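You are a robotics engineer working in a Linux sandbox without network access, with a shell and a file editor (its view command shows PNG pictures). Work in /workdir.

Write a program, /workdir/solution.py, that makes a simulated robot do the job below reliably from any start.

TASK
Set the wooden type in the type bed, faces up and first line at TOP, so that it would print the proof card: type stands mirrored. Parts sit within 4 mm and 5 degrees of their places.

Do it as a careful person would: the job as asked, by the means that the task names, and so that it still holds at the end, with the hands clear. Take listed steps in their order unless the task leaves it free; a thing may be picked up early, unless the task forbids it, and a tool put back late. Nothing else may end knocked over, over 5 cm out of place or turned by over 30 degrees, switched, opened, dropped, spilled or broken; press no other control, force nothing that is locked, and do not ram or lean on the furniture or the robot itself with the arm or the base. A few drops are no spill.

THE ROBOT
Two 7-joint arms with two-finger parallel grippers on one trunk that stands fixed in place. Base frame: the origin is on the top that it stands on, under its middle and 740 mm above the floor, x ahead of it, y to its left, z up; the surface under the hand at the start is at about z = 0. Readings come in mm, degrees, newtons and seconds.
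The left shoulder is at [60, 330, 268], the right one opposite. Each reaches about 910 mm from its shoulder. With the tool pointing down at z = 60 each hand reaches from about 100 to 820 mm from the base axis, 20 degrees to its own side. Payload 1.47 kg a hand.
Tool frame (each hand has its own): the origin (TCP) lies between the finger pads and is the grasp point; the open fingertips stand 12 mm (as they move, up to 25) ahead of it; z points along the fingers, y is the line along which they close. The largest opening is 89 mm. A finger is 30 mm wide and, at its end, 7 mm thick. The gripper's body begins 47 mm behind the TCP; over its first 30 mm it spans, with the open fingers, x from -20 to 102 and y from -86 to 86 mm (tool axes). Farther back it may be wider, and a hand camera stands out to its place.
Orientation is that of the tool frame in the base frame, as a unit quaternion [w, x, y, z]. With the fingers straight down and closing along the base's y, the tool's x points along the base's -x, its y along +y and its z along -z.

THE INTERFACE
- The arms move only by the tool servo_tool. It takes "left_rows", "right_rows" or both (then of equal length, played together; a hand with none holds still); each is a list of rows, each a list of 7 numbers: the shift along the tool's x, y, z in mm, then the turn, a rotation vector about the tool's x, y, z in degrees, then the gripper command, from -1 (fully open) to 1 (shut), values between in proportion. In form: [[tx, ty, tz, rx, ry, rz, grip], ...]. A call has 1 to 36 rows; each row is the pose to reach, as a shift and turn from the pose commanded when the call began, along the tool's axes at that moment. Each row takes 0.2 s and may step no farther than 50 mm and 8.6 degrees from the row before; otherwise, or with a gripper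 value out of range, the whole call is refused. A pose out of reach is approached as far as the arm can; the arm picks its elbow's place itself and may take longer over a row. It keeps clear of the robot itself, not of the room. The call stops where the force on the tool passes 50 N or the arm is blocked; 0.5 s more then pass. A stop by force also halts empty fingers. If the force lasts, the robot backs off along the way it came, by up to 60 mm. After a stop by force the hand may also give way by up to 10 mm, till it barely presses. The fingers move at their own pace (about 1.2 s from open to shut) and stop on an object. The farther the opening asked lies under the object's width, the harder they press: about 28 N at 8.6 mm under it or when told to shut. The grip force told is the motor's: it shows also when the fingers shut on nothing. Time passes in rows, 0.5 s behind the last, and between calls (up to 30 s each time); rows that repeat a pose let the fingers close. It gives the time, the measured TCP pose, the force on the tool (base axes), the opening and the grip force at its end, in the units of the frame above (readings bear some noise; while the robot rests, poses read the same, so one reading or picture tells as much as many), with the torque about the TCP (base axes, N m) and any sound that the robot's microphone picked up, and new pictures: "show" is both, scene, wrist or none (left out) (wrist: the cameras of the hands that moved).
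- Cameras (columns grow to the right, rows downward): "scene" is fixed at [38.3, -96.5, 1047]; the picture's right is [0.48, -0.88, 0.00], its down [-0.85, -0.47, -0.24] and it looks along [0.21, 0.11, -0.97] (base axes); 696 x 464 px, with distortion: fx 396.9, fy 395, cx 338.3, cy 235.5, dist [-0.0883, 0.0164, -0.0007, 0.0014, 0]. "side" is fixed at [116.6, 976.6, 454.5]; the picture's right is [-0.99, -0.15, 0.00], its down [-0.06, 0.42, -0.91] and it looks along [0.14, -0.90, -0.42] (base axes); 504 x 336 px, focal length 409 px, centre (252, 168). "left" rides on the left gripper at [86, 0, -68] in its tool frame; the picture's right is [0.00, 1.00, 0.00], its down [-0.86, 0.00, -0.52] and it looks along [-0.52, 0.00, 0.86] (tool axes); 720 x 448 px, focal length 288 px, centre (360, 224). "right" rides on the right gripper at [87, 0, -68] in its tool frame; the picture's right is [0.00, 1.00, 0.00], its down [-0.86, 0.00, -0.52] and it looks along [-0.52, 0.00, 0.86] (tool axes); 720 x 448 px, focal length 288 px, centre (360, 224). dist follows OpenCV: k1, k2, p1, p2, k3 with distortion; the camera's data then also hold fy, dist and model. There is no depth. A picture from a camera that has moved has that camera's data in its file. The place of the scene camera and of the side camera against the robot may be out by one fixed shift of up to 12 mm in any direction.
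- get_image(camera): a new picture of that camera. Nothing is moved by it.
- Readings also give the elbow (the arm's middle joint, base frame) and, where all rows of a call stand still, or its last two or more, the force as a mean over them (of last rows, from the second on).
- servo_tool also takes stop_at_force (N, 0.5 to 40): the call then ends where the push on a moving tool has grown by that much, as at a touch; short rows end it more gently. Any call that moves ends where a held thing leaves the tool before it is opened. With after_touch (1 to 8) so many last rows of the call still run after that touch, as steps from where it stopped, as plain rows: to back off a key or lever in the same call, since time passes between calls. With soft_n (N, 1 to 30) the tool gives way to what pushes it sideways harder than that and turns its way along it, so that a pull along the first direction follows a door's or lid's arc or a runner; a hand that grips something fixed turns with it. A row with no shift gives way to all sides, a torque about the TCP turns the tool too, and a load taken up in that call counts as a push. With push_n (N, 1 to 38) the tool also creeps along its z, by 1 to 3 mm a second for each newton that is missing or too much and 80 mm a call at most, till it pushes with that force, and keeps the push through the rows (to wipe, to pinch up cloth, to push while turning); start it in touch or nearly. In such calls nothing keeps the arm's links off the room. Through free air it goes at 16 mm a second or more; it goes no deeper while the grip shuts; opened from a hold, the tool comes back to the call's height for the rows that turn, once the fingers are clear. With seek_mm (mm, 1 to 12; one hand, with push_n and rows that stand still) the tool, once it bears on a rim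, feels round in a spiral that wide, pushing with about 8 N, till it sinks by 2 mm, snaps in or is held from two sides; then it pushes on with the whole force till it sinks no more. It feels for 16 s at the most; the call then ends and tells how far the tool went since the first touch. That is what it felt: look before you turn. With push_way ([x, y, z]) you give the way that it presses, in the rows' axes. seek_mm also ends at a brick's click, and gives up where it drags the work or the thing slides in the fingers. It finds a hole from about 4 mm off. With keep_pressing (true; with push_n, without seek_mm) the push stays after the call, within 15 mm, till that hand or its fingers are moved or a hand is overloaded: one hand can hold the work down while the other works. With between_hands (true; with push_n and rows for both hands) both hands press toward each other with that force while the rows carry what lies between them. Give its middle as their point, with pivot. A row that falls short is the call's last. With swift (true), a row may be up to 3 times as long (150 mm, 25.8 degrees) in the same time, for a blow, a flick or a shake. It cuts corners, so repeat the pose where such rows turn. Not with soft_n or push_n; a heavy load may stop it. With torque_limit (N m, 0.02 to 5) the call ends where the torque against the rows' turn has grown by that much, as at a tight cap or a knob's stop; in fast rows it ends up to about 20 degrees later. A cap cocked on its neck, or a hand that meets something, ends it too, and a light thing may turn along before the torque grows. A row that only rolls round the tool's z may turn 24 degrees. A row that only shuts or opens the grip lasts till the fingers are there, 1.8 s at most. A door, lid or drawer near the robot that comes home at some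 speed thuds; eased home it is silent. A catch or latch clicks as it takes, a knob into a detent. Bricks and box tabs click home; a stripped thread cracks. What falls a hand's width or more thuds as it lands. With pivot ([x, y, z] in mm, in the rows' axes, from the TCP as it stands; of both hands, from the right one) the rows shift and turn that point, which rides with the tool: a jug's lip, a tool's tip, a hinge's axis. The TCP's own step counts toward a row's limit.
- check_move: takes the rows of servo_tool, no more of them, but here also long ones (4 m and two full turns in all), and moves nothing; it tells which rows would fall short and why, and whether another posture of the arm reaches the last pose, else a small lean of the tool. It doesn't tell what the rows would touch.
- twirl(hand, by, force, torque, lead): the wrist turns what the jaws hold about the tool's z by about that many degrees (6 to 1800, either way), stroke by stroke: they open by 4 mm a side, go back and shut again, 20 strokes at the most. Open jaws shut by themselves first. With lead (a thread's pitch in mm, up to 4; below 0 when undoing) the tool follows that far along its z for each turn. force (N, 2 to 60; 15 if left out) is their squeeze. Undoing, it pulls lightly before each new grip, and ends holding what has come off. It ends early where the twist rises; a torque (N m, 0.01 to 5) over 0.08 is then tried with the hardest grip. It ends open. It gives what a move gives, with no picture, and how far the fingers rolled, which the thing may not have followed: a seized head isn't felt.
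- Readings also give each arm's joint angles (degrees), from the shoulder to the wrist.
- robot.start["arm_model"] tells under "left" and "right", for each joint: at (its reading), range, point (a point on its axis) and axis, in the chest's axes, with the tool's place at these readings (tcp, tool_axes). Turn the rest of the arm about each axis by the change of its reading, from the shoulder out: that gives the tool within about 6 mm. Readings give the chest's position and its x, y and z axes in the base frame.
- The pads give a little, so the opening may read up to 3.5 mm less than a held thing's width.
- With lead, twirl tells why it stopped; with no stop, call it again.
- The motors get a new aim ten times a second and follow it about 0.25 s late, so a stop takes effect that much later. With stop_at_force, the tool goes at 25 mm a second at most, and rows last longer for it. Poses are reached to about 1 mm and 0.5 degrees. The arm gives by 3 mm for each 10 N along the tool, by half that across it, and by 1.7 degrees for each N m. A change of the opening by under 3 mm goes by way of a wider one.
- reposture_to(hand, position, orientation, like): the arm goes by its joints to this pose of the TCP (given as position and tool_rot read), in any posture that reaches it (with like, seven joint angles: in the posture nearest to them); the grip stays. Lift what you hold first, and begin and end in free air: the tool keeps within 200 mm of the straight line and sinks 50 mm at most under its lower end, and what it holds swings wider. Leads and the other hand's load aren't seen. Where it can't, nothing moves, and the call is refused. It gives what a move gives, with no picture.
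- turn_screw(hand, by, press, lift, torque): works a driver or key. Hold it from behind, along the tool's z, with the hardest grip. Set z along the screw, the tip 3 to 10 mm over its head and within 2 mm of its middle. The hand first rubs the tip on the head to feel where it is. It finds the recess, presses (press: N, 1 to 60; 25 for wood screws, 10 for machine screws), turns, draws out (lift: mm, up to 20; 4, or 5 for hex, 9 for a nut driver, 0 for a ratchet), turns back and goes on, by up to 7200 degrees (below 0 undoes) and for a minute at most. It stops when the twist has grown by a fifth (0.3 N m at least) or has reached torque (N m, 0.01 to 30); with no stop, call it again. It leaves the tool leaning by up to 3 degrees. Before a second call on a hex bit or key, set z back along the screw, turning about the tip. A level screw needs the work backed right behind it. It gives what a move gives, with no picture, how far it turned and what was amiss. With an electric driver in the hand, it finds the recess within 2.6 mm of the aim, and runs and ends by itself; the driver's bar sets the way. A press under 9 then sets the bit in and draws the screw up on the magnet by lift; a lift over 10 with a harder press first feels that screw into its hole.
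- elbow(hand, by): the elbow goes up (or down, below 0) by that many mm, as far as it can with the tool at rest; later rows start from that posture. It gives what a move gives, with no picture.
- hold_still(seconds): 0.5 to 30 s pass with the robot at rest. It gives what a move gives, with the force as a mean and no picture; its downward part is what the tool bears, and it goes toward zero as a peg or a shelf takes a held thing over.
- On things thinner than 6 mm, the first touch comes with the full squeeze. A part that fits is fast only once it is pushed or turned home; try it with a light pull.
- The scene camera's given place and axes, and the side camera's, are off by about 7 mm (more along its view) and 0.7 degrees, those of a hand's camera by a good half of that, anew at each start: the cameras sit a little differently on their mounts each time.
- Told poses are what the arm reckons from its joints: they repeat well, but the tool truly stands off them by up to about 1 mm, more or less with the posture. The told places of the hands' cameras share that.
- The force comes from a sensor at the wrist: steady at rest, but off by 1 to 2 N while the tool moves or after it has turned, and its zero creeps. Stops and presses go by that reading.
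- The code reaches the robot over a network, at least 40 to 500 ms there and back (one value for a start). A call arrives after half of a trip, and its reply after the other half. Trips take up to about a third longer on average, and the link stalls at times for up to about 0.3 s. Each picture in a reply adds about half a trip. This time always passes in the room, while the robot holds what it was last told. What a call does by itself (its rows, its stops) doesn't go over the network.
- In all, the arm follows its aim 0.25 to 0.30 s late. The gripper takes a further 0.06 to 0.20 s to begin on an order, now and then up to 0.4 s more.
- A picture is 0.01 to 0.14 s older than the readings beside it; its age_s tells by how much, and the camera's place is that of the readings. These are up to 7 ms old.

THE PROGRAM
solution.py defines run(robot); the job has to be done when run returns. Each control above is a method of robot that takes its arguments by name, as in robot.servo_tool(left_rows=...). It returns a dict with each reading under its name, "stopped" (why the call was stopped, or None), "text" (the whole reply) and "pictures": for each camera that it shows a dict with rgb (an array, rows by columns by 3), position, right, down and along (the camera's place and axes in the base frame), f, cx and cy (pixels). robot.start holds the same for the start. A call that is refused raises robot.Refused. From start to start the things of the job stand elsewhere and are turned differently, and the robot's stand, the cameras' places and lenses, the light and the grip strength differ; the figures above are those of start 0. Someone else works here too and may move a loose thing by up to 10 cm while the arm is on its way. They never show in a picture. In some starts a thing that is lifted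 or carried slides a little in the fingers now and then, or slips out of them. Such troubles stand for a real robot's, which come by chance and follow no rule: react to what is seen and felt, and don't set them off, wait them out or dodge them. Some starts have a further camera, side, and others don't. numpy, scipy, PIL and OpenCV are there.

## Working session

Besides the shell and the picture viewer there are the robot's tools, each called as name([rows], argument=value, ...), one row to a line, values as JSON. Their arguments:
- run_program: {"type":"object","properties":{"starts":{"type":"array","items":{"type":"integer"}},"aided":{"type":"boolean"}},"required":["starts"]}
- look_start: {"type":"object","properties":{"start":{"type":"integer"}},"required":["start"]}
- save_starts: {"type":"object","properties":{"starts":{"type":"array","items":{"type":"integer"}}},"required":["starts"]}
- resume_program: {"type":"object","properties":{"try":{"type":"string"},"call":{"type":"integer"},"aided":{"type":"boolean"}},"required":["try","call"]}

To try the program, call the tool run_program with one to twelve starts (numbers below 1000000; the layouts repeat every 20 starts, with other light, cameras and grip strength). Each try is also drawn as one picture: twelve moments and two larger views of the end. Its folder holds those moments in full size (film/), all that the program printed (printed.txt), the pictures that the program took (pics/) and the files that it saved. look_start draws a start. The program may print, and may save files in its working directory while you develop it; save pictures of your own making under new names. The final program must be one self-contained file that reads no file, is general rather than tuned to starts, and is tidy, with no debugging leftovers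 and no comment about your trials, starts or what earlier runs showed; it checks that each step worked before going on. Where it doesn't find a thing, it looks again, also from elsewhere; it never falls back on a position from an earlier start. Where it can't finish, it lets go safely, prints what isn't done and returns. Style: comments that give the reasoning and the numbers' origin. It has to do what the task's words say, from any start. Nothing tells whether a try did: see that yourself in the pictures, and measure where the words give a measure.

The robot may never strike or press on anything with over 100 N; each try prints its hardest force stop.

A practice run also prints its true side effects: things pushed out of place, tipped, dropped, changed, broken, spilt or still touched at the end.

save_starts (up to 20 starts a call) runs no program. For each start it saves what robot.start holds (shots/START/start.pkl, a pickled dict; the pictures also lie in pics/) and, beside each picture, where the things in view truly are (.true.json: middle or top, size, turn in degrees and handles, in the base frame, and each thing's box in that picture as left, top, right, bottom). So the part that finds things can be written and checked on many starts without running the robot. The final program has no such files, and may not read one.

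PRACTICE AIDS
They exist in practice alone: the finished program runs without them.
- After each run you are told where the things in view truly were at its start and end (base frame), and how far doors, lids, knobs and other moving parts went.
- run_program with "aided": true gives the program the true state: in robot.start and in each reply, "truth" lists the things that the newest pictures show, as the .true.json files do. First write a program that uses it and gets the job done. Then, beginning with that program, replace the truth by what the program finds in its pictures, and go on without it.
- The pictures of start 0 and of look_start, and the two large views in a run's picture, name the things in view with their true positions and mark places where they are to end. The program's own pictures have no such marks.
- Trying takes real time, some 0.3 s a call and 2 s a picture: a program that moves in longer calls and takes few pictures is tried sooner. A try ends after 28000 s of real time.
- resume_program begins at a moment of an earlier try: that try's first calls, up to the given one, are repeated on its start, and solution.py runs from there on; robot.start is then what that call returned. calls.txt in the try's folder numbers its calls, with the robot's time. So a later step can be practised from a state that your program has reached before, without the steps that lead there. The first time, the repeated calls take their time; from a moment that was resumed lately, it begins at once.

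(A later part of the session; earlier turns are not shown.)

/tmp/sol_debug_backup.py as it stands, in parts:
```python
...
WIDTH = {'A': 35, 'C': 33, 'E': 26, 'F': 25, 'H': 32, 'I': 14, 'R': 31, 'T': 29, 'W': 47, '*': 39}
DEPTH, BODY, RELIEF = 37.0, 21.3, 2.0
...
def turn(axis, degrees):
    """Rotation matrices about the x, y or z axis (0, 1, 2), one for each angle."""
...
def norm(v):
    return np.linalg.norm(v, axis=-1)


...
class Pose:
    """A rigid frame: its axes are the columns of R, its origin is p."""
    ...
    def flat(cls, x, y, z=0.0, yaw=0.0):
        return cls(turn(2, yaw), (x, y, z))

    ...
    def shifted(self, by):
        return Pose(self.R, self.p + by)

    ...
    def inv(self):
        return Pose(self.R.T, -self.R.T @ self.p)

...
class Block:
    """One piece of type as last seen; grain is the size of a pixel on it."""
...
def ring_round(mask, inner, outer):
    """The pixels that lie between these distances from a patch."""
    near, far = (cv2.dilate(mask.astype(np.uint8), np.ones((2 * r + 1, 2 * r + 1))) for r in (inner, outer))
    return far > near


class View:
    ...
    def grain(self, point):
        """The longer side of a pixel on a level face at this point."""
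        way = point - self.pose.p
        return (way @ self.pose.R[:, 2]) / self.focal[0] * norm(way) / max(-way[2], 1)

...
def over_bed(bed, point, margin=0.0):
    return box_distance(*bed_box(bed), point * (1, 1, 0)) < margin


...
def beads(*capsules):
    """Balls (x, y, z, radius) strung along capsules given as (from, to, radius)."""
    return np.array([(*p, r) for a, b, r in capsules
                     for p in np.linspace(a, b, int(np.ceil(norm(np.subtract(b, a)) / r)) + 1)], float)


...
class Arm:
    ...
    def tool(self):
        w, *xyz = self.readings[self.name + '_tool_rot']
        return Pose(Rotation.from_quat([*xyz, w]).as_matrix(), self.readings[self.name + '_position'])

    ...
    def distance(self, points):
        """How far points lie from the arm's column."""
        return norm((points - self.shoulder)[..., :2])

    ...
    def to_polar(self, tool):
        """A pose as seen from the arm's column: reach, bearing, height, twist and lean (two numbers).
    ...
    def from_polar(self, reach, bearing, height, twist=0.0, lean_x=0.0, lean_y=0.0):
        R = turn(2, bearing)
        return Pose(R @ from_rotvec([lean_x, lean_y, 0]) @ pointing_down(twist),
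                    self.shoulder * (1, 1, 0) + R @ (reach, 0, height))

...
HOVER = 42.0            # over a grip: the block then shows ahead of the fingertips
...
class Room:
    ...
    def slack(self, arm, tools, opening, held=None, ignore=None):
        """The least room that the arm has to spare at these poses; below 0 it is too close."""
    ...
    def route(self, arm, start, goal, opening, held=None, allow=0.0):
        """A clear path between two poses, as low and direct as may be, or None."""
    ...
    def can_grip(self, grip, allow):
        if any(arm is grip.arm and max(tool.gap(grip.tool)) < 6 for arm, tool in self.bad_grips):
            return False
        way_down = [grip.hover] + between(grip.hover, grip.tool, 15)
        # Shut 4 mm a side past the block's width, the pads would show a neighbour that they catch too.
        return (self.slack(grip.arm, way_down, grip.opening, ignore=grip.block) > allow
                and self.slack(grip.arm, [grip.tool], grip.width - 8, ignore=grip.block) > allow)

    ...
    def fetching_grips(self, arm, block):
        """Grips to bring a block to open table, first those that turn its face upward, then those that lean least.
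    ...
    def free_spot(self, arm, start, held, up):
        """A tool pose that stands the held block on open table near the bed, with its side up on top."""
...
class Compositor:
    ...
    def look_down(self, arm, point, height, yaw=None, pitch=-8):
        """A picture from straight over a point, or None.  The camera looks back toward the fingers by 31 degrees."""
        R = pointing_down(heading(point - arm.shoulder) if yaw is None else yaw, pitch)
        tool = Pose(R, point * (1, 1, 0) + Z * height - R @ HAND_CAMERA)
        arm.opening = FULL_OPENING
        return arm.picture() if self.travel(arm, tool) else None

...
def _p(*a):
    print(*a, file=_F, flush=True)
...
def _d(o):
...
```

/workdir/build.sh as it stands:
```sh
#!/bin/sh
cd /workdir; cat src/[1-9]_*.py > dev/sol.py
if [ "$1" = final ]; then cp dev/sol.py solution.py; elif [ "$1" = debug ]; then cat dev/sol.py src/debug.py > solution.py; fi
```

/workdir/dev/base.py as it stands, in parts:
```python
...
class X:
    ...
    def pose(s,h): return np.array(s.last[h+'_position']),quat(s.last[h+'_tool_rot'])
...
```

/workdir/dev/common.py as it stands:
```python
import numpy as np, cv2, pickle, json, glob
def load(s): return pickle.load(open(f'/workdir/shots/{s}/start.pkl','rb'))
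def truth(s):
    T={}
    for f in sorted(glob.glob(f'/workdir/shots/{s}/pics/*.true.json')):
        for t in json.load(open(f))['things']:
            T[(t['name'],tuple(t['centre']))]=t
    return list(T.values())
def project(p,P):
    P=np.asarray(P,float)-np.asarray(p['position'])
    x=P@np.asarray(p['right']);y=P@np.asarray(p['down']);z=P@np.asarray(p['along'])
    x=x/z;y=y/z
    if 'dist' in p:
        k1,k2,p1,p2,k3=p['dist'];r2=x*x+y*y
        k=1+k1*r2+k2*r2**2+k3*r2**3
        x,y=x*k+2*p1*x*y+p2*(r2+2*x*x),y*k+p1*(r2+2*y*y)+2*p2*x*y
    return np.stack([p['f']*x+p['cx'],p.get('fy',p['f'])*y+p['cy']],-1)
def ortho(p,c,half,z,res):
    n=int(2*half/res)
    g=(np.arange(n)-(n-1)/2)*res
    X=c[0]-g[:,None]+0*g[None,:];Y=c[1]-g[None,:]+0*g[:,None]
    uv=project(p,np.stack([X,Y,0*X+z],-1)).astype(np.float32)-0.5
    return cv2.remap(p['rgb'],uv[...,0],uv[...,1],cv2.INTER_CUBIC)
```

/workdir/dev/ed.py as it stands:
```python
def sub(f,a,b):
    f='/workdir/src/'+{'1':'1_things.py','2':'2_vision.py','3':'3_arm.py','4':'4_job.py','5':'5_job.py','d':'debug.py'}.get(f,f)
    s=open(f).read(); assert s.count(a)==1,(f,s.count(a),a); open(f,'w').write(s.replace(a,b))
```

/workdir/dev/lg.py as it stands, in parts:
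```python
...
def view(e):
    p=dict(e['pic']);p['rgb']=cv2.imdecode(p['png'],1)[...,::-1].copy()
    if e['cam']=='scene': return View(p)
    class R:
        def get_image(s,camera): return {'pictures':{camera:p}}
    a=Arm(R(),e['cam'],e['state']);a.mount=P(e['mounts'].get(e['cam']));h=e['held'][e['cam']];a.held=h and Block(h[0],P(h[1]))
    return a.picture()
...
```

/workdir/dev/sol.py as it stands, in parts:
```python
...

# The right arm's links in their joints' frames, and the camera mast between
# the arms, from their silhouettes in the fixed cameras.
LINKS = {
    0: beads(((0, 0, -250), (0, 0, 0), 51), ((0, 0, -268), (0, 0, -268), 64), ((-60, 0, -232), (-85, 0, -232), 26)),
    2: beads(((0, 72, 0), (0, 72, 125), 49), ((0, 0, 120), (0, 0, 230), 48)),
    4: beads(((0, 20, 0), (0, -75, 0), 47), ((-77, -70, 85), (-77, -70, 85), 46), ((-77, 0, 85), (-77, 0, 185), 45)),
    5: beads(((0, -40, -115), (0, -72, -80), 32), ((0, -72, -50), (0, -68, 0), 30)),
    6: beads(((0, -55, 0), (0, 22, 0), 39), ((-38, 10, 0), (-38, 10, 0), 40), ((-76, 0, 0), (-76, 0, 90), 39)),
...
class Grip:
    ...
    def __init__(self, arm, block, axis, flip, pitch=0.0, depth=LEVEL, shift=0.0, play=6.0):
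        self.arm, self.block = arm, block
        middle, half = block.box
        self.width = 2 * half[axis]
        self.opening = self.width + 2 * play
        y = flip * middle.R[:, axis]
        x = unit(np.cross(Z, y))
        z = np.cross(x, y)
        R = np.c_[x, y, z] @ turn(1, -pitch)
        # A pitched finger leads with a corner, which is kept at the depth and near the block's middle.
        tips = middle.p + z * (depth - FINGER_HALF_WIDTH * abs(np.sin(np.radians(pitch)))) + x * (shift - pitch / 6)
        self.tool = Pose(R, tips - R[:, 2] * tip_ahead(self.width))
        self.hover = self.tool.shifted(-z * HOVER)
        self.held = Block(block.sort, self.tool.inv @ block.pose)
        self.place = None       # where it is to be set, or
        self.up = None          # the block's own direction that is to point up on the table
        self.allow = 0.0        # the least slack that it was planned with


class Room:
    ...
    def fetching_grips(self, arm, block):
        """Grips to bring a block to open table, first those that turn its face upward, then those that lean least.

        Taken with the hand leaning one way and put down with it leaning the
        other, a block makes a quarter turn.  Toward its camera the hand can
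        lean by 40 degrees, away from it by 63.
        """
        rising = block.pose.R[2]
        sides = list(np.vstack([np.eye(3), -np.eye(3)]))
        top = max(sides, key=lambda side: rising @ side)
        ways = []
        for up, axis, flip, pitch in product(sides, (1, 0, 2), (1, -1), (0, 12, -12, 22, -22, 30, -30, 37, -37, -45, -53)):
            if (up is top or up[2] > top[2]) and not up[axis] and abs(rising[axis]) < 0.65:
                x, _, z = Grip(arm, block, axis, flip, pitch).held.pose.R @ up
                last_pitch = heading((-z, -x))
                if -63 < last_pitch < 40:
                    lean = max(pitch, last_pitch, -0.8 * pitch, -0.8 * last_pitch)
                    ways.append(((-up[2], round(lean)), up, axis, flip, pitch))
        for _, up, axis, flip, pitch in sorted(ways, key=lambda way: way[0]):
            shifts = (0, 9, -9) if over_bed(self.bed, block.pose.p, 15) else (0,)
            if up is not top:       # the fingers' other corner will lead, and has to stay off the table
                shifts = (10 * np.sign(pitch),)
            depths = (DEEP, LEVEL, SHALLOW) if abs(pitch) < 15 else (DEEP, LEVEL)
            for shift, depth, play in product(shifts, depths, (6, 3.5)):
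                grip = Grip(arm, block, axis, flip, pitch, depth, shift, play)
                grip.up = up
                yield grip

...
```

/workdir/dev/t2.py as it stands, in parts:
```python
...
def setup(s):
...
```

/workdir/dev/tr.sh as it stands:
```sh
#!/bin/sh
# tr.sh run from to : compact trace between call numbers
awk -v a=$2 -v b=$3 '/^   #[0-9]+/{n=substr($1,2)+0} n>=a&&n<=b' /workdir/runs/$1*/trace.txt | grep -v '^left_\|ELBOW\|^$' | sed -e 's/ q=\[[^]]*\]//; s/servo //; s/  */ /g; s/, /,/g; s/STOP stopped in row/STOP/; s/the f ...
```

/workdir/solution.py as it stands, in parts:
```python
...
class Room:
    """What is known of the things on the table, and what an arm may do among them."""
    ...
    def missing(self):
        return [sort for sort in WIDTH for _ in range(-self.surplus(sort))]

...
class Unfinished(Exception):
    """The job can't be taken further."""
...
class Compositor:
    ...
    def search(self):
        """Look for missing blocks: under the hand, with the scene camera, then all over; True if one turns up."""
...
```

```bash
cd /workdir/dev; cat ed.py t11.py; python - <<'E'
from ed import sub
sub('3','''# The right arm's links in their joints' frames, and the camera mast between
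# the arms, from their silhouettes in the fixed cameras.
LINKS = {
    0: beads(((0, 0, -250), (0, 0, 0), 51), ((0, 0, -268), (0, 0, -268), 64), ((-60, 0, -232), (-85, 0, -232), 26)),
''','''# The right arm's links in their joints' frames, and the camera mast between
# the arms, from their silhouettes in the fixed cameras.  The bulge round the
# column's foot is the space that check_move keeps the hand out of.
LINKS = {
    0: beads(((0, 0, -150), (0, 0, 0), 53), ((0, 0, -268), (0, 0, -268), 62), ((-60, 0, -232), (-85, 0, -232), 26),
             ((-25, 0, -207), (16, 0, -207), 63)),
''')
sub('4','''        self.hover = self.tool.shifted(-z * HOVER)
''','''        # Beside the column the hand comes in on a slant, under the bulge round its foot.
        self.hover = self.tool.shifted(-z * HOVER + x * pitch / 3 * (arm.distance(middle.p) < 140))
''')
sub('4','''            shifts = (0, 9, -9) if over_bed(self.bed, block.pose.p, 15) else (0,)
''','''            cramped = over_bed(self.bed, block.pose.p, 15) or min(arm.distance(block.pose.p), norm(block.pose.p)) < 140
            shifts = (0, 9, -9) if cramped else (0,)
''')
E
cd ..; ./build.sh; cd dev; cat > t15.py <<'E'
# coverage of grips beside the column and the mast
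from t2 import *
J=setup(2);R=J.room;rng=np.random.default_rng(0)
def trial(p):
    s=rng.choice(list(WIDTH));b=Block(s,Pose.flat(*p[:2],BODY/2,rng.uniform(-180,180)),1);R.blocks=[b]
    for allow in (0,-2,-4):
      for a in sorted(J.arms,key=lambda a:a.distance(b.pose.p)):
        for g in R.fetching_grips(a,b):
            if R.can_grip(g,allow):
                t=R.free_spot(a,g.hover,g.held,g.up)
                ok=R.route(a,a.rest,g.hover,g.opening,None,allow);R.blocks=[]
                ok=ok and R.route(a,g.hover,t.shifted(Z*HOVER),g.width,g.held)
                return (a.name[0] if allow==0 else str(-allow)) if ok else 'R'
    return '.'
for r in (90,97,105,115):
    print(r,' '.join(f'{b}:'+''.join(trial(J.arms[1].from_polar(r,b,0).p) for k in range(6)) for b in (-135,-120,-90,-60,-30,0,30,60,90,120,135)),flush=True)
for r in (75,85,95,110):
    print('mast',r,' '.join(f'{b}:'+''.join(trial(turn(2,b)@X*r) for k in range(6)) for b in (-100,-80,-60,-40,-20,0)),flush=True)
E
time python t15.py
```

```text
def sub(f,a,b):
    f='/workdir/src/'+{'1':'1_things.py','2':'2_vision.py','3':'3_arm.py','4':'4_job.py','5':'5_job.py','d':'debug.py'}.get(f,f)
    s=open(f).read(); assert s.count(a)==1,(f,s.count(a),a); open(f,'w').write(s.replace(a,b))
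# strays in all logged views, with the logged knowledge
from lg import *
import sys
class F:
    class Refused(Exception):pass
for run in sys.argv[1:]:
    L=log(run);tot=0
    for n,e in L.items():
        if not all(e['mounts'].values()) or e['cam']=='scene': continue
        v=view(e)
        if v.pose.p[2]<170: continue
        f=F();f.start=e['state'];R=Compositor(f).room;R.card=P(e['card']);R.bed=P(e['bed']);R.lines=('CRAFT','WITH*','HEART')
        R.blocks=[Block(s,P(p),g) for s,p,g in e['blocks']];R.observe(v)
        s=R.strays(v);tot+=1
        if s: print(run,n,[p[:2].round().tolist() for p in s][:6])
    print(run,tot)
90 -135:...r.. -120:4rrr.2 -90:rrrrrr -60:.2rrrr -30:rr4.2r 0:r..2.4 30:r..r.r 60:4rrrrr 90:rrrrrr 120:rrr22r 135:.....4
97 -135:rrr.rr -120:rrrrrr -90:rrrrrr -60:rrrrrr -30:rrr2rr 0:4r22.2 30:r2rrrr 60:rrrrrr 90:rrrrrr 120:rrrR2r 135:4rrr2r
105 -135:rrrrrr -120:rrrrrr -90:rrrrrr -60:rrrrrr -30:rrrrrr 0:rrrrrr 30:rrrrrr 60:rrrrrr 90:rrrrrr 120:rrrrrr 135:rrrrrr
115 -135:rrrrrr -120:rrrrrr -90:rrrrrr -60:rrrrrr -30:rrrrrr 0:rrrrrr 30:rrrrrr 60:rrrrrr 90:rrrrrr 120:rrrrrr 135:rrrrrr
mast 75 -100:lrrrRR -80:lrrrrr -60:rlrrll -40:rl2rrr -20:rrr2rr 0:llllll
mast 85 -100:rrRRrr -80:rlrlrr -60:rrlrlr -40:rrrrrr -20:rrrrrr 0:llllll
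mast 95 -100:rrrrRr -80:rrRrRr -60:rrrrrr -40:rrrrrr -20:rrrrrr 0:llllll
mast 110 -100:rrrrrr -80:rrrrrr -60:rrrrrr -40:rrrrrr -20:rrrrrr 0:llllll
real	3m3.967s
user	3m3.320s
sys	0m0.800s
```

```bash
cd /workdir/dev; cat > t16.py <<'E'
from t2 import *
J=setup(2);R=J.room;rng=np.random.default_rng(1)
for k in range(60):
    p=turn(2,rng.uniform(-105,-70))@X*rng.uniform(80,170)
    s=rng.choice(list(WIDTH));b=Block(s,Pose.flat(*p[:2],BODY/2,rng.uniform(-180,180)),1);a=J.arms[1];out=''
    for g in R.fetching_grips(a,b):
        R.blocks=[b]
        if R.can_grip(g,0):
            t=R.free_spot(a,g.hover,g.held,g.up)
            r1=R.route(a,a.rest,g.hover,g.opening,None,0);R.blocks=[]
            r2=R.route(a,g.hover,t.shifted(Z*HOVER),g.width,g.held)
            if r1 and r2: break
            if not out: first=a.to_polar(g.hover)
            out+=' '+'A'*(not r1)+'D'*(not r2)
    else: out+=' NONE'
    if out: print(p,first,out)
E
time python t16.py
```

```text
[ -21. -122.    0.] [230. 113.  72.  40.   0.  -0.]  AD AD AD AD D D
real	0m8.833s
user	0m8.791s
sys	0m0.220s
```

```bash
cd /workdir/dev; python - <<'E'
from ed import sub
sub('4','''            if self.slack(arm, path, opening, held) >= allow:
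                return path
        return None
''','''            if self.slack(arm, path, opening, held) >= allow:
                return path
        if arm.rest in (start, goal):
            return None
        out, back = (self.route(arm, *ends, opening, held, allow + 1) for ends in ((start, arm.rest), (arm.rest, goal)))
        return out and back and out + back
''')
sub('4','''            area = stats[k, cv2.CC_STAT_AREA] * (view.pose.inv(point)[2] / view.focal[0]) ** 2
            reach = min(arm.distance(point) for arm in self.arms)
            # A block shows 300 to 2200 square mm, less if it lies on others.
            if not (100 < area < 6000 and 70 < reach < 750 and view.grain(point) < 4):
                continue
            # Patches of a wooden floor or of furniture have no grey table round them.
            if over_bed(self.bed, point, 25) or grey[ring_round(labels == k, 3, 6)].mean() > 0.65:
''','''            pixel = view.pose.inv(point)[2] / view.focal[0]
            area = stats[k, cv2.CC_STAT_AREA] * pixel ** 2
            near = norm(point - self.bed.p) < SCATTER and min(arm.distance(point) for arm in self.arms) > 70
            # A block shows 300 to 2200 square mm, less if it lies on others.
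            if not (100 < area < 6000 and near and view.grain(point) < 4):
                continue
            # Patches of the table's edge, the floor or furniture don't have 25 mm of grey table round them.
            if over_bed(self.bed, point, 25) or grey[ring_round(labels == k, 3, 3 + int(25 / pixel))].mean() > 0.7:
''')
sub('2','''norm(place.p - bed.p) > 600''','''norm(place.p - bed.p) > SCATTER''')
sub('1','''SLOT_SPARE = 2.4            # a slot is this much longer than its line of type
''','''SLOT_SPARE = 2.4            # a slot is this much longer than its line of type
SCATTER = 600.0             # half the table's length: what shows farther from the bed isn't type
''')
sub('5','''        if block.score > 0.3:       # about 0.85 on the table, and half that on other blocks
''','''        middle, half = block.box
        on_table = abs(middle.p[2] - half @ abs(middle.R[2])) < 6
        propped = over_bed(room.bed, point, 25) or any(norm(other.pose.p - point) < 55 for other in room.blocks)
        # A block scores about 0.8 against the table and half that against other wood; it can't float.
        if block.score > 0.5 and on_table or block.score > 0.3 and propped:
''')
sub('5','''        return filter(None, (self.look_down(arm, point, 330) for point in points))
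''','''        bed = self.room.bed
        return filter(None, (self.look_down(arm, p, 330) for p in points if not bed or norm(p - bed.p) < SCATTER + 150))
''')
E
cd ..; ./build.sh; cd dev; time python t11.py 011_start52 011_start34 011_start47 011_start38 010_start22 010_start20 011_start35 011_start39 | cut -c1-150
```

```text
011_start52 81 [[-126.0, 109.0]]
011_start52 206 [[454.0, -45.0]]
011_start52 209 [[673.0, 179.0], [453.0, -44.0]]
011_start52 212 [[682.0, 15.0], [455.0, -44.0]]
011_start52 215 [[455.0, -46.0]]
011_start52 229 [[655.0, 86.0]]
011_start52 235 [[-21.0, -78.0]]
011_start52 298 [[184.0, -92.0]]
011_start52 301 [[91.0, -612.0]]
011_start52 79
011_start34 297 [[-57.0, 243.0]]
011_start34 342 [[-64.0, 159.0]]
011_start34 4
011_start47 218 [[373.0, 326.0]]
011_start47 222 [[371.0, 326.0], [322.0, 688.0]]
011_start47 225 [[372.0, 327.0]]
011_start47 228 [[371.0, 327.0]]
011_start47 243 [[264.0, 670.0], [303.0, 676.0]]
011_start47 10
011_start38 233 [[-75.0, 164.0]]
011_start38 295 [[339.0, -254.0]]
011_start38 298 [[337.0, -257.0]]
011_start38 301 [[342.0, -253.0]]
011_start38 305 [[335.0, -250.0], [686.0, -329.0]]
011_start38 417 [[518.0, 187.0]]
011_start38 8
010_start22 123 [[296.0, -9.0], [301.0, -25.0]]
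010_start22 126 [[314.0, -18.0], [293.0, -18.0]]
010_start22 129 [[294.0, -13.0]]
010_start22 132 [[294.0, -25.0]]
010_start22 365 [[255.0, -180.0]]
010_start22 369 [[262.0, -178.0]]
010_start22 372 [[257.0, -171.0], [257.0, -190.0]]
010_start22 375 [[256.0, -182.0]]
010_start22 397 [[-59.0, 143.0]]
010_start22 15
010_start20 74 [[174.0, 117.0], [156.0, 111.0]]
010_start20 77 [[-93.0, 183.0], [-63.0, -87.0], [-197.0, 8.0], [-54.0, 313.0]]
010_start20 7
011_start35 5
011_start39 2
real	0m8.999s
user	0m9.148s
sys	0m0.189s
```

```bash
cd /workdir/dev; python - <<'E'
from ed import sub
sub('4','''            near = norm(point - self.bed.p) < SCATTER and min(arm.distance(point) for arm in self.arms) > 70
''','''            # The mast is clamped to the table's edge, so there is no table behind it.
            near = norm(point - self.bed.p) < SCATTER and point[0] > -40 and min(a.distance(point) for a in self.arms) > 70
''')
E
cd ..; ./build.sh debug; cat >> solution.py <<'E'

_rc, _fb = read_card, find_bed
def read_card(v): 
    r = None if v.pose.p[2] > 600 else _rc(v); _p('read_card', r and _d(r[0] @ Pose(p=Y * 81.5))); return r
def find_bed(v, *a): 
    r = None if v.pose.p[2] > 600 else _fb(v, *a); _p('find_bed', _d(r)); return r
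def _c(self):
    room = self.room
    while room.missing():
        if not self.search(): break
    print('missing after search', room.missing(), len(room.blocks), 'card', _d(room.card @ Pose(p=Y * 81.5)))
    m = Room.missing
    Room.missing = lambda s: m(s) + ['T'] * (len(s.blocks) < 16)
    print('phantom search', self.search(), len(room.blocks))
    raise Unfinished('test')
Compositor.compose = _c
E
```

```text
(no output)
```

run_program(starts=[72,67,49,40,46,43], aided=true)

```text
start 72: the program ran to its end; ended at 259 s after 154 calls; force stops 0; side effects: none; picture: runs/013_start72/film.png
truly, at the start (base frame, mm): letter c type block middle [84.0, -196.0, 12.0], turned -60.0 degrees; letter r type block middle [482.0, 111.0, 12.0], turned -76.0 degrees; letter a type block middle [425.0, -511.0, 12.0], turned 5.0 degrees; letter f type block middle [312.0, -287.0, 12.0], turned -159.0 degrees; letter t type block middle [242.0, 344.0, 12.0], turned -26.0 degrees; letter w type block middle [405.0, 202.0, 12.0], turned 97.0 degrees; letter i type block middle [396.0, -406.0, 12.0], turned -82.0 degrees; letter t type block middle [3.0, -421.0, 12.0], turned 119.0 degrees; letter h type block middle [127.0, 5.0, 12.0], turned 83.0 degrees; heart type block middle [164.0, 260.0, 12.0], turned -58.0 degrees; letter h type block middle [267.0, -420.0, 12.0], turned 82.0 degrees; letter e type block middle [84.0, -131.0, 12.0], turned 152.0 degrees; letter a type block middle [92.0, 151.0, 12.0], turned 105.0 degrees; letter r type block middle [414.0, 124.0, 12.0], turned 105.0 degrees; letter t type block middle [519.0, -363.0, 12.0], turned -174.0 degrees; proof card middle [564.0, -121.0, 107.0], turned -84.0 degrees
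truly, at the end (base frame, mm): letter c type block middle [84.0, -196.0, 12.0], turned -60.0 degrees; letter r type block middle [482.0, 111.0, 12.0], turned -76.0 degrees; letter a type block middle [425.0, -511.0, 12.0], turned 5.0 degrees; letter f type block middle [312.0, -287.0, 12.0], turned -159.0 degrees; letter t type block middle [242.0, 344.0, 12.0], turned -26.0 degrees; letter w type block middle [405.0, 202.0, 12.0], turned 97.0 degrees; letter i type block middle [396.0, -406.0, 12.0], turned -82.0 degrees; letter t type block middle [3.0, -421.0, 12.0], turned 119.0 degrees; letter h type block middle [127.0, 5.0, 12.0], turned 83.0 degrees; heart type block middle [164.0, 260.0, 12.0], turned -58.0 degrees; letter h type block middle [267.0, -420.0, 12.0], turned 82.0 degrees; letter e type block middle [84.0, -131.0, 12.0], turned 152.0 degrees; letter a type block middle [92.0, 151.0, 12.0], turned 105.0 degrees; letter r type block middle [414.0, 124.0, 12.0], turned 105.0 degrees; letter t type block middle [519.0, -363.0, 12.0], turned -174.0 degrees
The proof reads: CRAFT / WITH(heart) / HEART
missing after search [] 15 card [ 562.4 -123.4    0. ]@-82.5
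phantom search False 15
Not finished: test. Not set: C in line 1, R in line 1, A in line 1, F in line 1, T in line 1, W in line 2, I in line 2, T in line 2, H in line 2, (heart) in line 2, H in line 3, E in line 3, A in line 3, R in line 3, T in line 3
EVAL worst 401.6 mm 173.2 deg H flipped
real 260 s; BED (279.3, -119.9, -89.85)

start 67: the program ran to its end; ended at 307 s after 163 calls; force stops 0; side effects: peg clock leaflet was pushed out of place; picture: runs/013_start67/film.png
truly, at the start (base frame, mm): letter c type block middle [97.0, 223.0, 12.0], turned 142.0 degrees; letter r type block middle [428.0, 337.0, 12.0], turned 105.0 degrees; letter a type block middle [256.0, -34.0, 12.0], turned 51.0 degrees; letter f type block middle [98.0, 70.0, 12.0], turned -4.0 degrees; letter t type block middle [196.0, 364.0, 12.0], turned -82.0 degrees; letter w type block middle [542.0, 362.0, 12.0], turned -147.0 degrees; letter i type block middle [267.0, 318.0, 12.0], turned 96.0 degrees; letter t type block middle [159.0, 267.0, 12.0], turned -45.0 degrees; letter h type block middle [478.0, 410.0, 12.0], turned -105.0 degrees; heart type block middle [389.0, 454.0, 12.0], turned -77.0 degrees; letter h type block middle [143.0, -6.0, 12.0], turned 65.0 degrees; letter e type block middle [629.0, 224.0, 12.0], turned -77.0 degrees; letter a type block middle [510.0, 236.0, 12.0], turned -77.0 degrees; letter r type block middle [573.0, 303.0, 12.0], turned -20.0 degrees; letter t type block middle [210.0, -117.0, 12.0], turned -179.0 degrees; proof card middle [473.0, -46.0, 107.0], turned -130.0 degrees
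truly, at the end (base frame, mm): letter c type block middle [97.0, 223.0, 12.0], turned 142.0 degrees; letter r type block middle [428.0, 337.0, 12.0], turned 105.0 degrees; letter a type block middle [256.0, -34.0, 12.0], turned 51.0 degrees; letter f type block middle [98.0, 70.0, 12.0], turned -4.0 degrees; letter t type block middle [196.0, 364.0, 12.0], turned -82.0 degrees; letter w type block middle [542.0, 362.0, 12.0], turned -147.0 degrees; letter i type block middle [267.0, 318.0, 12.0], turned 96.0 degrees; letter t type block middle [159.0, 267.0, 12.0], turned -45.0 degrees; letter h type block middle [478.0, 410.0, 12.0], turned -105.0 degrees; heart type block middle [389.0, 454.0, 12.0], turned -77.0 degrees; letter h type block middle [143.0, -6.0, 12.0], turned 65.0 degrees; letter e type block middle [629.0, 224.0, 12.0], turned -77.0 degrees; letter a type block middle [510.0, 236.0, 12.0], turned -77.0 degrees; letter r type block middle [573.0, 303.0, 12.0], turned -20.0 degrees; letter t type block middle [210.0, -117.0, 12.0], turned -179.0 degrees
The proof reads: CRAFT / WITH(heart) / HEART
missing after search [] 15 card [478.4 -48.4   0. ]@-128.5
phantom search False 15
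Not finished: test. Not set: C in line 1, R in line 1, A in line 1, F in line 1, T in line 1, W in line 2, I in line 2, T in line 2, H in line 2, (heart) in line 2, H in line 3, E in line 3, A in line 3, R in line 3, T in line 3
EVAL worst 375.6 mm 174.2 deg H flipped
real 320 s; BED (324.4, 141.8, -134.85)

start 49: the program ran to its end; ended at 234 s after 150 calls; force stops 0; side effects: none; picture: runs/013_start49/film.png
truly, at the start (base frame, mm): letter c type block middle [263.0, -21.0, 12.0], turned 94.0 degrees; letter r type block middle [346.0, 137.0, 12.0], turned -147.0 degrees; letter a type block middle [313.0, -410.0, 12.0], turned -99.0 degrees; letter f type block middle [332.0, -344.0, 12.0], turned 19.0 degrees; letter t type block middle [462.0, -136.0, 12.0], turned -96.0 degrees; letter w type block middle [339.0, 48.0, 12.0], turned 9.0 degrees; letter i type block middle [203.0, -321.0, 12.0], turned 127.0 degrees; letter t type block middle [153.0, -394.0, 12.0], turned -127.0 degrees; letter h type block middle [346.0, -13.0, 12.0], turned 110.0 degrees; heart type block middle [269.0, 85.0, 12.0], turned 38.0 degrees; letter h type block middle [574.0, -421.0, 12.0], turned 117.0 degrees; letter e type block middle [484.0, -9.0, 12.0], turned 126.0 degrees; letter a type block middle [478.0, 164.0, 12.0], turned 130.0 degrees; letter r type block middle [580.0, 16.0, 12.0], turned -43.0 degrees; letter t type block middle [310.0, -552.0, 12.0], turned -145.0 degrees; proof card middle [594.0, -199.0, 107.0], turned -90.0 degrees
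truly, at the end (base frame, mm): letter c type block middle [263.0, -21.0, 12.0], turned 94.0 degrees; letter r type block middle [346.0, 137.0, 12.0], turned -147.0 degrees; letter a type block middle [313.0, -410.0, 12.0], turned -99.0 degrees; letter f type block middle [332.0, -344.0, 12.0], turned 19.0 degrees; letter t type block middle [462.0, -136.0, 12.0], turned -96.0 degrees; letter w type block middle [339.0, 48.0, 12.0], turned 9.0 degrees; letter i type block middle [203.0, -321.0, 12.0], turned 127.0 degrees; letter t type block middle [153.0, -394.0, 12.0], turned -127.0 degrees; letter h type block middle [346.0, -13.0, 12.0], turned 110.0 degrees; heart type block middle [269.0, 85.0, 12.0], turned 38.0 degrees; letter h type block middle [574.0, -421.0, 12.0], turned 117.0 degrees; letter e type block middle [484.0, -9.0, 12.0], turned 126.0 degrees; letter a type block middle [478.0, 164.0, 12.0], turned 130.0 degrees; letter r type block middle [580.0, 16.0, 12.0], turned -43.0 degrees; letter t type block middle [310.0, -552.0, 12.0], turned -145.0 degrees
The proof reads: CRAFT / WITH(heart) / HEART
missing after search [] 15 card [ 603.  -203.4    0. ]@-91.0
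phantom search False 15
Not finished: test. Not set: C in line 1, R in line 1, A in line 1, F in line 1, T in line 1, W in line 2, I in line 2, T in line 2, H in line 2, (heart) in line 2, H in line 3, E in line 3, A in line 3, R in line 3, T in line 3
EVAL worst 289.7 mm 176.1 deg H flipped
real 239 s; BED (328.5, -169.8, -89.92)

start 40: the program ran to its end; ended at 212 s after 125 calls; force stops 0; side effects: none; picture: runs/013_start40/film.png
truly, at the start (base frame, mm): letter c type block middle [114.0, -95.0, 12.0], turned 162.0 degrees; letter r type block middle [552.0, 415.0, 12.0], turned -176.0 degrees; letter a type block middle [264.0, -257.0, 12.0], turned -93.0 degrees; letter f type block middle [385.0, -190.0, 12.0], turned -124.0 degrees; letter t type block middle [435.0, 397.0, 12.0], turned 105.0 degrees; letter w type block middle [378.0, 329.0, 12.0], turned 9.0 degrees; letter i type block middle [135.0, 40.0, 12.0], turned -116.0 degrees; letter t type block middle [497.0, -134.0, 12.0], turned 158.0 degrees; letter h type block middle [428.0, 489.0, 12.0], turned 172.0 degrees; heart type block middle [175.0, 388.0, 12.0], turned 106.0 degrees; letter h type block middle [536.0, 15.0, 12.0], turned 78.0 degrees; letter e type block middle [204.0, 315.0, 12.0], turned 52.0 degrees; letter a type block middle [290.0, 336.0, 12.0], turned -36.0 degrees; letter r type block middle [114.0, 500.0, 12.0], turned 97.0 degrees; letter t type block middle [162.0, -270.0, 12.0], turned 96.0 degrees; proof card middle [625.0, 210.0, 107.0], turned -90.0 degrees
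truly, at the end (base frame, mm): letter c type block middle [114.0, -95.0, 12.0], turned 162.0 degrees; letter r type block middle [552.0, 415.0, 12.0], turned -176.0 degrees; letter a type block middle [264.0, -257.0, 12.0], turned -93.0 degrees; letter f type block middle [385.0, -190.0, 12.0], turned -124.0 degrees; letter t type block middle [435.0, 397.0, 12.0], turned 105.0 degrees; letter w type block middle [378.0, 329.0, 12.0], turned 9.0 degrees; letter i type block middle [135.0, 40.0, 12.0], turned -116.0 degrees; letter t type block middle [497.0, -134.0, 12.0], turned 158.0 degrees; letter h type block middle [428.0, 489.0, 12.0], turned 172.0 degrees; heart type block middle [175.0, 388.0, 12.0], turned 106.0 degrees; letter h type block middle [536.0, 15.0, 12.0], turned 78.0 degrees; letter e type block middle [204.0, 315.0, 12.0], turned 52.0 degrees; letter a type block middle [290.0, 336.0, 12.0], turned -36.0 degrees; letter r type block middle [114.0, 500.0, 12.0], turned 97.0 degrees; letter t type block middle [162.0, -270.0, 12.0], turned 96.0 degrees
The proof reads: CRAFT / WITH(heart) / HEART
missing after search [] 15 card [622.6 215.1   0. ]@-89.5
phantom search False 15
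Not finished: test. Not set: C in line 1, R in line 1, A in line 1, F in line 1, T in line 1, W in line 2, I in line 2, T in line 2, H in line 2, (heart) in line 2, H in line 3, E in line 3, A in line 3, R in line 3, T in line 3
EVAL worst 370.2 mm 172.7 deg H flipped
real 227 s; BED (328.4, 130.2, -90.3)

start 46: the program ran to its end; ended at 239 s after 140 calls; force stops 0; side effects: none; picture: runs/013_start46/film.png
truly, at the start (base frame, mm): letter c type block middle [543.0, -367.0, 12.0], turned 82.0 degrees; letter r type block middle [166.0, -164.0, 12.0], turned 62.0 degrees; letter a type block middle [172.0, -530.0, 12.0], turned 11.0 degrees; letter f type block middle [410.0, -295.0, 12.0], turned -62.0 degrees; letter t type block middle [115.0, 161.0, 12.0], turned -92.0 degrees; letter w type block middle [368.0, 179.0, 12.0], turned 170.0 degrees; letter i type block middle [303.0, -576.0, 12.0], turned -113.0 degrees; letter t type block middle [179.0, -358.0, 12.0], turned -47.0 degrees; letter h type block middle [192.0, 166.0, 12.0], turned -154.0 degrees; heart type block middle [354.0, 15.0, 12.0], turned 8.0 degrees; letter h type block middle [190.0, -238.0, 12.0], turned -89.0 degrees; letter e type block middle [227.0, 46.0, 12.0], turned 87.0 degrees; letter a type block middle [143.0, 87.0, 12.0], turned -127.0 degrees; letter r type block middle [157.0, -64.0, 12.0], turned 54.0 degrees; letter t type block middle [310.0, -456.0, 12.0], turned 61.0 degrees; proof card middle [603.0, -125.0, 107.0], turned -97.0 degrees
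truly, at the end (base frame, mm): letter c type block middle [543.0, -367.0, 12.0], turned 82.0 degrees; letter r type block middle [166.0, -164.0, 12.0], turned 62.0 degrees; letter a type block middle [172.0, -530.0, 12.0], turned 11.0 degrees; letter f type block middle [410.0, -295.0, 12.0], turned -62.0 degrees; letter t type block middle [115.0, 161.0, 12.0], turned -92.0 degrees; letter w type block middle [368.0, 179.0, 12.0], turned 170.0 degrees; letter i type block middle [303.0, -576.0, 12.0], turned -113.0 degrees; letter t type block middle [179.0, -358.0, 12.0], turned -47.0 degrees; letter h type block middle [192.0, 166.0, 12.0], turned -154.0 degrees; heart type block middle [354.0, 15.0, 12.0], turned 8.0 degrees; letter h type block middle [190.0, -238.0, 12.0], turned -89.0 degrees; letter e type block middle [227.0, 46.0, 12.0], turned 87.0 degrees; letter a type block middle [143.0, 87.0, 12.0], turned -127.0 degrees; letter r type block middle [157.0, -64.0, 12.0], turned 54.0 degrees; letter t type block middle [310.0, -456.0, 12.0], turned 61.0 degrees
The proof reads: CRAFT / WITH(heart) / HEART
missing after search [] 15 card [ 617.1 -130.9    0. ]@-94.5
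phantom search False 15
Not finished: test. Not set: C in line 1, R in line 1, A in line 1, F in line 1, T in line 1, W in line 2, I in line 2, T in line 2, H in line 2, (heart) in line 2, H in line 3, E in line 3, A in line 3, R in line 3, T in line 3
EVAL worst 408.2 mm 176.7 deg 
real 254 s; BED (329.3, -170.4, -89.74)

start 43: the program ran to its end; ended at 306 s after 177 calls; force stops 0; side effects: none; picture: runs/013_start43/film.png
truly, at the start (base frame, mm): letter c type block middle [302.0, -182.0, 12.0], turned 28.0 degrees; letter r type block middle [402.0, 436.0, 12.0], turned 165.0 degrees; letter a type block middle [239.0, -261.0, 12.0], turned 119.0 degrees; letter f type block middle [270.0, -38.0, 12.0], turned 55.0 degrees; letter t type block middle [493.0, 222.0, 12.0], turned 36.0 degrees; letter w type block middle [243.0, 503.0, 12.0], turned 104.0 degrees; letter i type block middle [298.0, -333.0, 12.0], turned -34.0 degrees; letter t type block middle [43.0, -103.0, 12.0], turned -28.0 degrees; letter h type block middle [218.0, 300.0, 12.0], turned 105.0 degrees; heart type block middle [166.0, 173.0, 12.0], turned -163.0 degrees; letter h type block middle [506.0, -238.0, 12.0], turned -40.0 degrees; letter e type block middle [498.0, 331.0, 12.0], turned 74.0 degrees; letter a type block middle [334.0, 317.0, 12.0], turned -8.0 degrees; letter r type block middle [605.0, 316.0, 12.0], turned -163.0 degrees; letter t type block middle [402.0, -82.0, 12.0], turned -19.0 degrees; proof card middle [575.0, 15.0, 107.0], turned -88.0 degrees
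truly, at the end (base frame, mm): letter c type block middle [302.0, -182.0, 12.0], turned 28.0 degrees; letter r type block middle [402.0, 436.0, 12.0], turned 165.0 degrees; letter a type block middle [239.0, -261.0, 12.0], turned 119.0 degrees; letter f type block middle [270.0, -38.0, 12.0], turned 55.0 degrees; letter t type block middle [493.0, 222.0, 12.0], turned 36.0 degrees; letter w type block middle [243.0, 503.0, 12.0], turned 104.0 degrees; letter i type block middle [298.0, -333.0, 12.0], turned -34.0 degrees; letter t type block middle [43.0, -103.0, 12.0], turned -28.0 degrees; letter h type block middle [218.0, 300.0, 12.0], turned 105.0 degrees; heart type block middle [166.0, 173.0, 12.0], turned -163.0 degrees; letter h type block middle [506.0, -238.0, 12.0], turned -40.0 degrees; letter e type block middle [498.0, 331.0, 12.0], turned 74.0 degrees; letter a type block middle [334.0, 317.0, 12.0], turned -8.0 degrees; letter r type block middle [605.0, 316.0, 12.0], turned -163.0 degrees; letter t type block middle [402.0, -82.0, 12.0], turned -19.0 degrees
The proof reads: CRAFT / WITH(heart) / HEART
missing after search [] 15 card [578.6  18.9   0. ]@-86.0
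phantom search False 15
Not finished: test. Not set: C in line 1, R in line 1, A in line 1, F in line 1, T in line 1, W in line 2, I in line 2, T in line 2, H in line 2, (heart) in line 2, H in line 3, E in line 3, A in line 3, R in line 3, T in line 3
EVAL worst 439.2 mm 165.8 deg H flipped
real 316 s; BED (328.5, 130.4, -90.17)
```

```bash
cd /workdir; grep -H "^examine\|^strays(view) = (\[" runs/013*/trace.txt | sed 's/runs\///; s/\/trace.txt//; s/  */ /g; s/= None//' | cut -c1-150; dev/tr.sh 013_start67 70 170 150 | grep -v "^observe\|NOROUTE\|elbow" | cut -c1-90; python - <<'E'
import json,glob,collections
C=collections.Counter()
for f in glob.glob('/workdir/shots/*/pics/*.true.json'):
    T=json.load(open(f));T=T['things'] if isinstance(T,dict) else T
    for t in T:
        if 'block' not in t['name']: C[t['name']]+=1
print(C)
E
```

```text
013_start40:strays(view) = ([731.4 42.3 14. ]) [0.0s] 
013_start40:examine([731.4 42.3 14. ])  [0.1s] -> None
013_start43:strays(view) = ([223.1 335.1 14. ], [280.3 -15.2 14. ], [415.9 -55.3 14. ]) [0.0s] 
013_start43:strays(view) = ([223. 334.6 14. ], [280.3 -15.1 14. ], [416.8 -55.5 14. ]) [0.0s] 
013_start43:examine([223. 334.6 14. ])  [2.3s] -> None
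013_start43:examine([280.3 -15.1 14. ])  [2.0s] -> None
013_start43:examine([416.8 -55.5 14. ])  [2.2s] -> None
013_start43:strays(view) = ([ 725.2 -308.9 14. ]) [0.0s] 
013_start43:examine([ 725.2 -308.9 14. ])  [2.3s] -> None
013_start43:strays(view) = ([ 327.3 -464.4 14. ]) [0.0s] 
013_start43:examine([ 327.3 -464.4 14. ])  [2.0s] -> None
013_start46:strays(view) = ([837.6 -36.6 14. ], [ 909.3 -161.3 14. ]) [0.0s] 
013_start46:examine([837.6 -36.6 14. ])  [0.0s] -> None
013_start46:examine([ 909.3 -161.3 14. ])  [0.0s] -> None
013_start46:strays(view) = ([737.9 218.1 14. ]) [0.0s] 
013_start46:examine([737.9 218.1 14. ])  [2.1s] -> None
013_start46:strays(view) = ([540.2 -56.7 14. ]) [0.0s] 
013_start46:examine([540.2 -56.7 14. ])  [2.1s] -> None
013_start46:strays(view) = ([ 773. -296.8 14. ]) [0.0s] 
013_start46:examine([ 773. -296.8 14. ])  [1.3s] -> None
013_start49:strays(view) = ([823.9 -29.4 14. ], [851.7 -22.8 14. ], [ 430. -140.7 14. ]) [0.0s] 
013_start49:strays(view) = ([736.1 223.4 14. ]) [0.0s] 
013_start49:examine([736.1 223.4 14. ])  [1.9s] -> None
013_start49:strays(view) = ([ 409.4 -271.3 14. ]) [0.0s] 
013_start49:examine([ 409.4 -271.3 14. ])  [1.9s] -> None
013_start67:strays(view) = ([291.8 33.8 14. ]) [0.0s] 
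013_start67:examine([291.8 33.8 14. ])  [2.3s] -> None
013_start67:strays(view) = ([ 696.4 -236.7 14. ], [ 606.5 -356.6 14. ], [ 784.2 -139.7 14. ], [ 605.2 -261.4 14. ], [ 695.8 -144.1 14. ]) [0.0s] 
013_start67:examine([ 696.4 -236.7 14. ])  [1.8s] -> None
013_start67:examine([ 606.5 -356.6 14. ])  [1.8s] -> None
013_start67:examine([ 784.2 -139.7 14. ])  [1.6s] -> None
013_start67:strays(view) = ([360.5 -23.5 14. ]) [0.0s] 
013_start67:examine([360.5 -23.5 14. ])  [1.8s] -> None
013_start72:strays(view) = ([ 262.9 -453.3 14. ], [ 397. -431.1 14. ], [487. 83.5 14. ], [414.8 163.2 14. ], [ 88.9 118. 14. ], [ 521.4 -399.9 14. ], 
013_start72:examine([ 262.9 -453.3 14. ])  [2.0s] -> None
013_start72:examine([ 397. -431.1 14. ])  [2.3s] -> None
013_start72:examine([487. 83.5 14. ])  [1.9s] -> None
 #70 l n=31 t=132.6 [267.2,26.2,114.9] F=[0.2,-0.4,0.4] w=88.9/0.2 
 #71 pic left
 #73 l n=16 t=137.7 [307.9,14.1,114.6] F=[0.4,-1.0,0.5] w=88.9/0.0 
 #74 pic left
 #76 l n=16 t=142.9 [305.0,55.3,115.1] F=[0.4,-0.9,0.2] w=88.9/0.0 
 #78 pic left
examine([291.8 33.8 14. ]) = None [2.3s] -> None
 #80 l n=18 t=152.0 [596.1,425.0,250.9] F=[0.4,-1.0,0.1] w=88.9/0.1 
 #81 pic left
strays(view) = () 
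 #83 l n=8 t=155.7 [404.8,330.0,250.5] F=[0.3,-1.1,0.2] w=88.9/0.0 
 #84 pic left
strays(view) = () 
 #86 l n=11 t=159.9 [456.7,51.8,250.3] F=[0.3,-1.0,0.2] w=88.9/0.0 
 #87 pic left
strays(view) = () 
 #89 l n=9 t=163.7 [212.3,66.5,250.4] F=[0.4,-0.9,0.2] w=88.9/0.2 
 #91 pic left
strays(view) = () 
 #93 l n=22 t=171.9 [122.2,623.4,290.3] F=[0.4,-0.9,0.3] w=88.9/0.0 
park(left) = None 
 #96 r n=21 t=179.4 [596.0,-424.2,250.7] F=[0.0,-0.2,0.9] w=88.9/0.1 
 #97 pic right
strays(view) = ([ 696.4 -236.7 14. ],[ 606.5 -356.6 14. ],[ 784.2 -139.7 14. ],[ 605.2 -26
 #99 r n=14 t=184.4 [691.0,-260.7,114.7] F=[0.0,-0.4,0.9] w=88.9/0.0 
 #100 pic right
 #102 r n=16 t=189.5 [721.5,-232.6,115.4] F=[1.2,-0.2,3.1] w=89.3/0.4 
 #104 pic right
 #106 r n=16 t=196.3 [684.3,-215.0,115.3] F=[1.6,-1.6,2.1] w=88.9/0.2 
 #108 pic right
examine([ 696.4 -236.7 14. ]) = None [1.8s] -> None
 #110 r n=31 t=207.4 [596.9,-379.1,115.4] F=[0.2,-0.2,0.7] w=88.9/0.0 
 #111 pic right
 #113 r n=16 t=212.6 [631.2,-358.0,115.0] F=[-0.1,-0.5,1.1] w=88.9/0.0 
 #114 pic right
 #116 r n=16 t=217.7 [598.8,-332.6,114.9] F=[0.4,-0.4,0.7] w=88.9/0.0 
 #117 pic right
examine([ 606.5 -356.6 14. ]) = None [1.8s] -> None
 #119 r n=33 t=228.1 [734.3,-188.6,150.0] F=[0.2,-0.3,0.8] w=88.9/0.1 
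 #121 pic right
 #123 r n=36 t=238.4 [718.0,-126.6,149.7] F=[1.6,-0.5,1.8] w=88.9/0.1 
 #124 r n=4 t=240.2 [716.6,-121.3,149.5] F=[-0.1,-0.2,0.7] w=88.9/0.1 
 #126 pic right
examine([ 784.2 -139.7 14. ]) = None [1.6s] -> None
 #128 r n=23 t=249.6 [403.9,-329.6,250.3] F=[0.3,-0.1,0.9] w=88.9/0.0 
 #129 pic right
strays(view) = () 
 #131 r n=11 t=253.8 [456.4,-51.8,251.2] F=[0.4,-2.6,2.6] w=89.3/0.1 
 #132 pic right
strays(view) = () 
 #134 r n=9 t=257.6 [212.1,-67.0,250.0] F=[0.2,-0.1,0.9] w=88.9/0.0 
 #136 pic right
strays(view) = ([360.5 -23.5 14. ]) 
 #138 r n=8 t=262.7 [378.3,-5.0,115.6] F=[-0.8,0.9,2.9] w=89.3/0.2 
 #139 pic right
 #141 r n=16 t=267.9 [337.5,-13.5,114.3] F=[-0.1,-0.2,0.6] w=88.9/0.1 
 #142 pic right
 #144 r n=9 t=271.6 [355.5,1.1,115.0] F=[0.0,-0.1,0.5] w=88.9/0.0 
 #145 pic right
examine([360.5 -23.5 14. ]) = None [1.8s] -> None
 #147 r n=10 t=277.3 [304.4,121.8,96.5] F=[0.1,-0.2,1.1] w=88.9/0.0 
 #148 pic right
strays(view) = () 
 #150 r n=8 t=280.9 [296.7,141.8,97.0] F=[0.1,-0.4,1.3] w=88.9/0.0 
 #151 pic right
strays(view) = () 
 #153 r n=14 t=285.7 [323.9,169.2,96.2] F=[-0.3,-0.3,0.8] w=88.9/0.1 
 #154 pic right
strays(view) = () 
 #156 r n=8 t=289.3 [305.2,161.7,96.8] F=[-0.2,-0.3,0.7] w=88.9/0.1 
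 #157 pic right
strays(view) = () 
search() = False [10.8s] 
 #159 r n=36 t=298.6 [370.2,-542.7,366.5] F=[-0.1,-0.3,0.8] w=88.9/0.1 
 #160 r n=17 t=303.0 [122.6,-623.3,290.4] F=[-0.2,-0.2,1.3] w=88.9/0.0 
 #162 repos r n=0 t=306.5 [122.8,-623.2,290.4] F=[-0.2,-0.2,0.8] w=88.9/0.1 
park(right) = None 
Counter({'proof card': 80})
```

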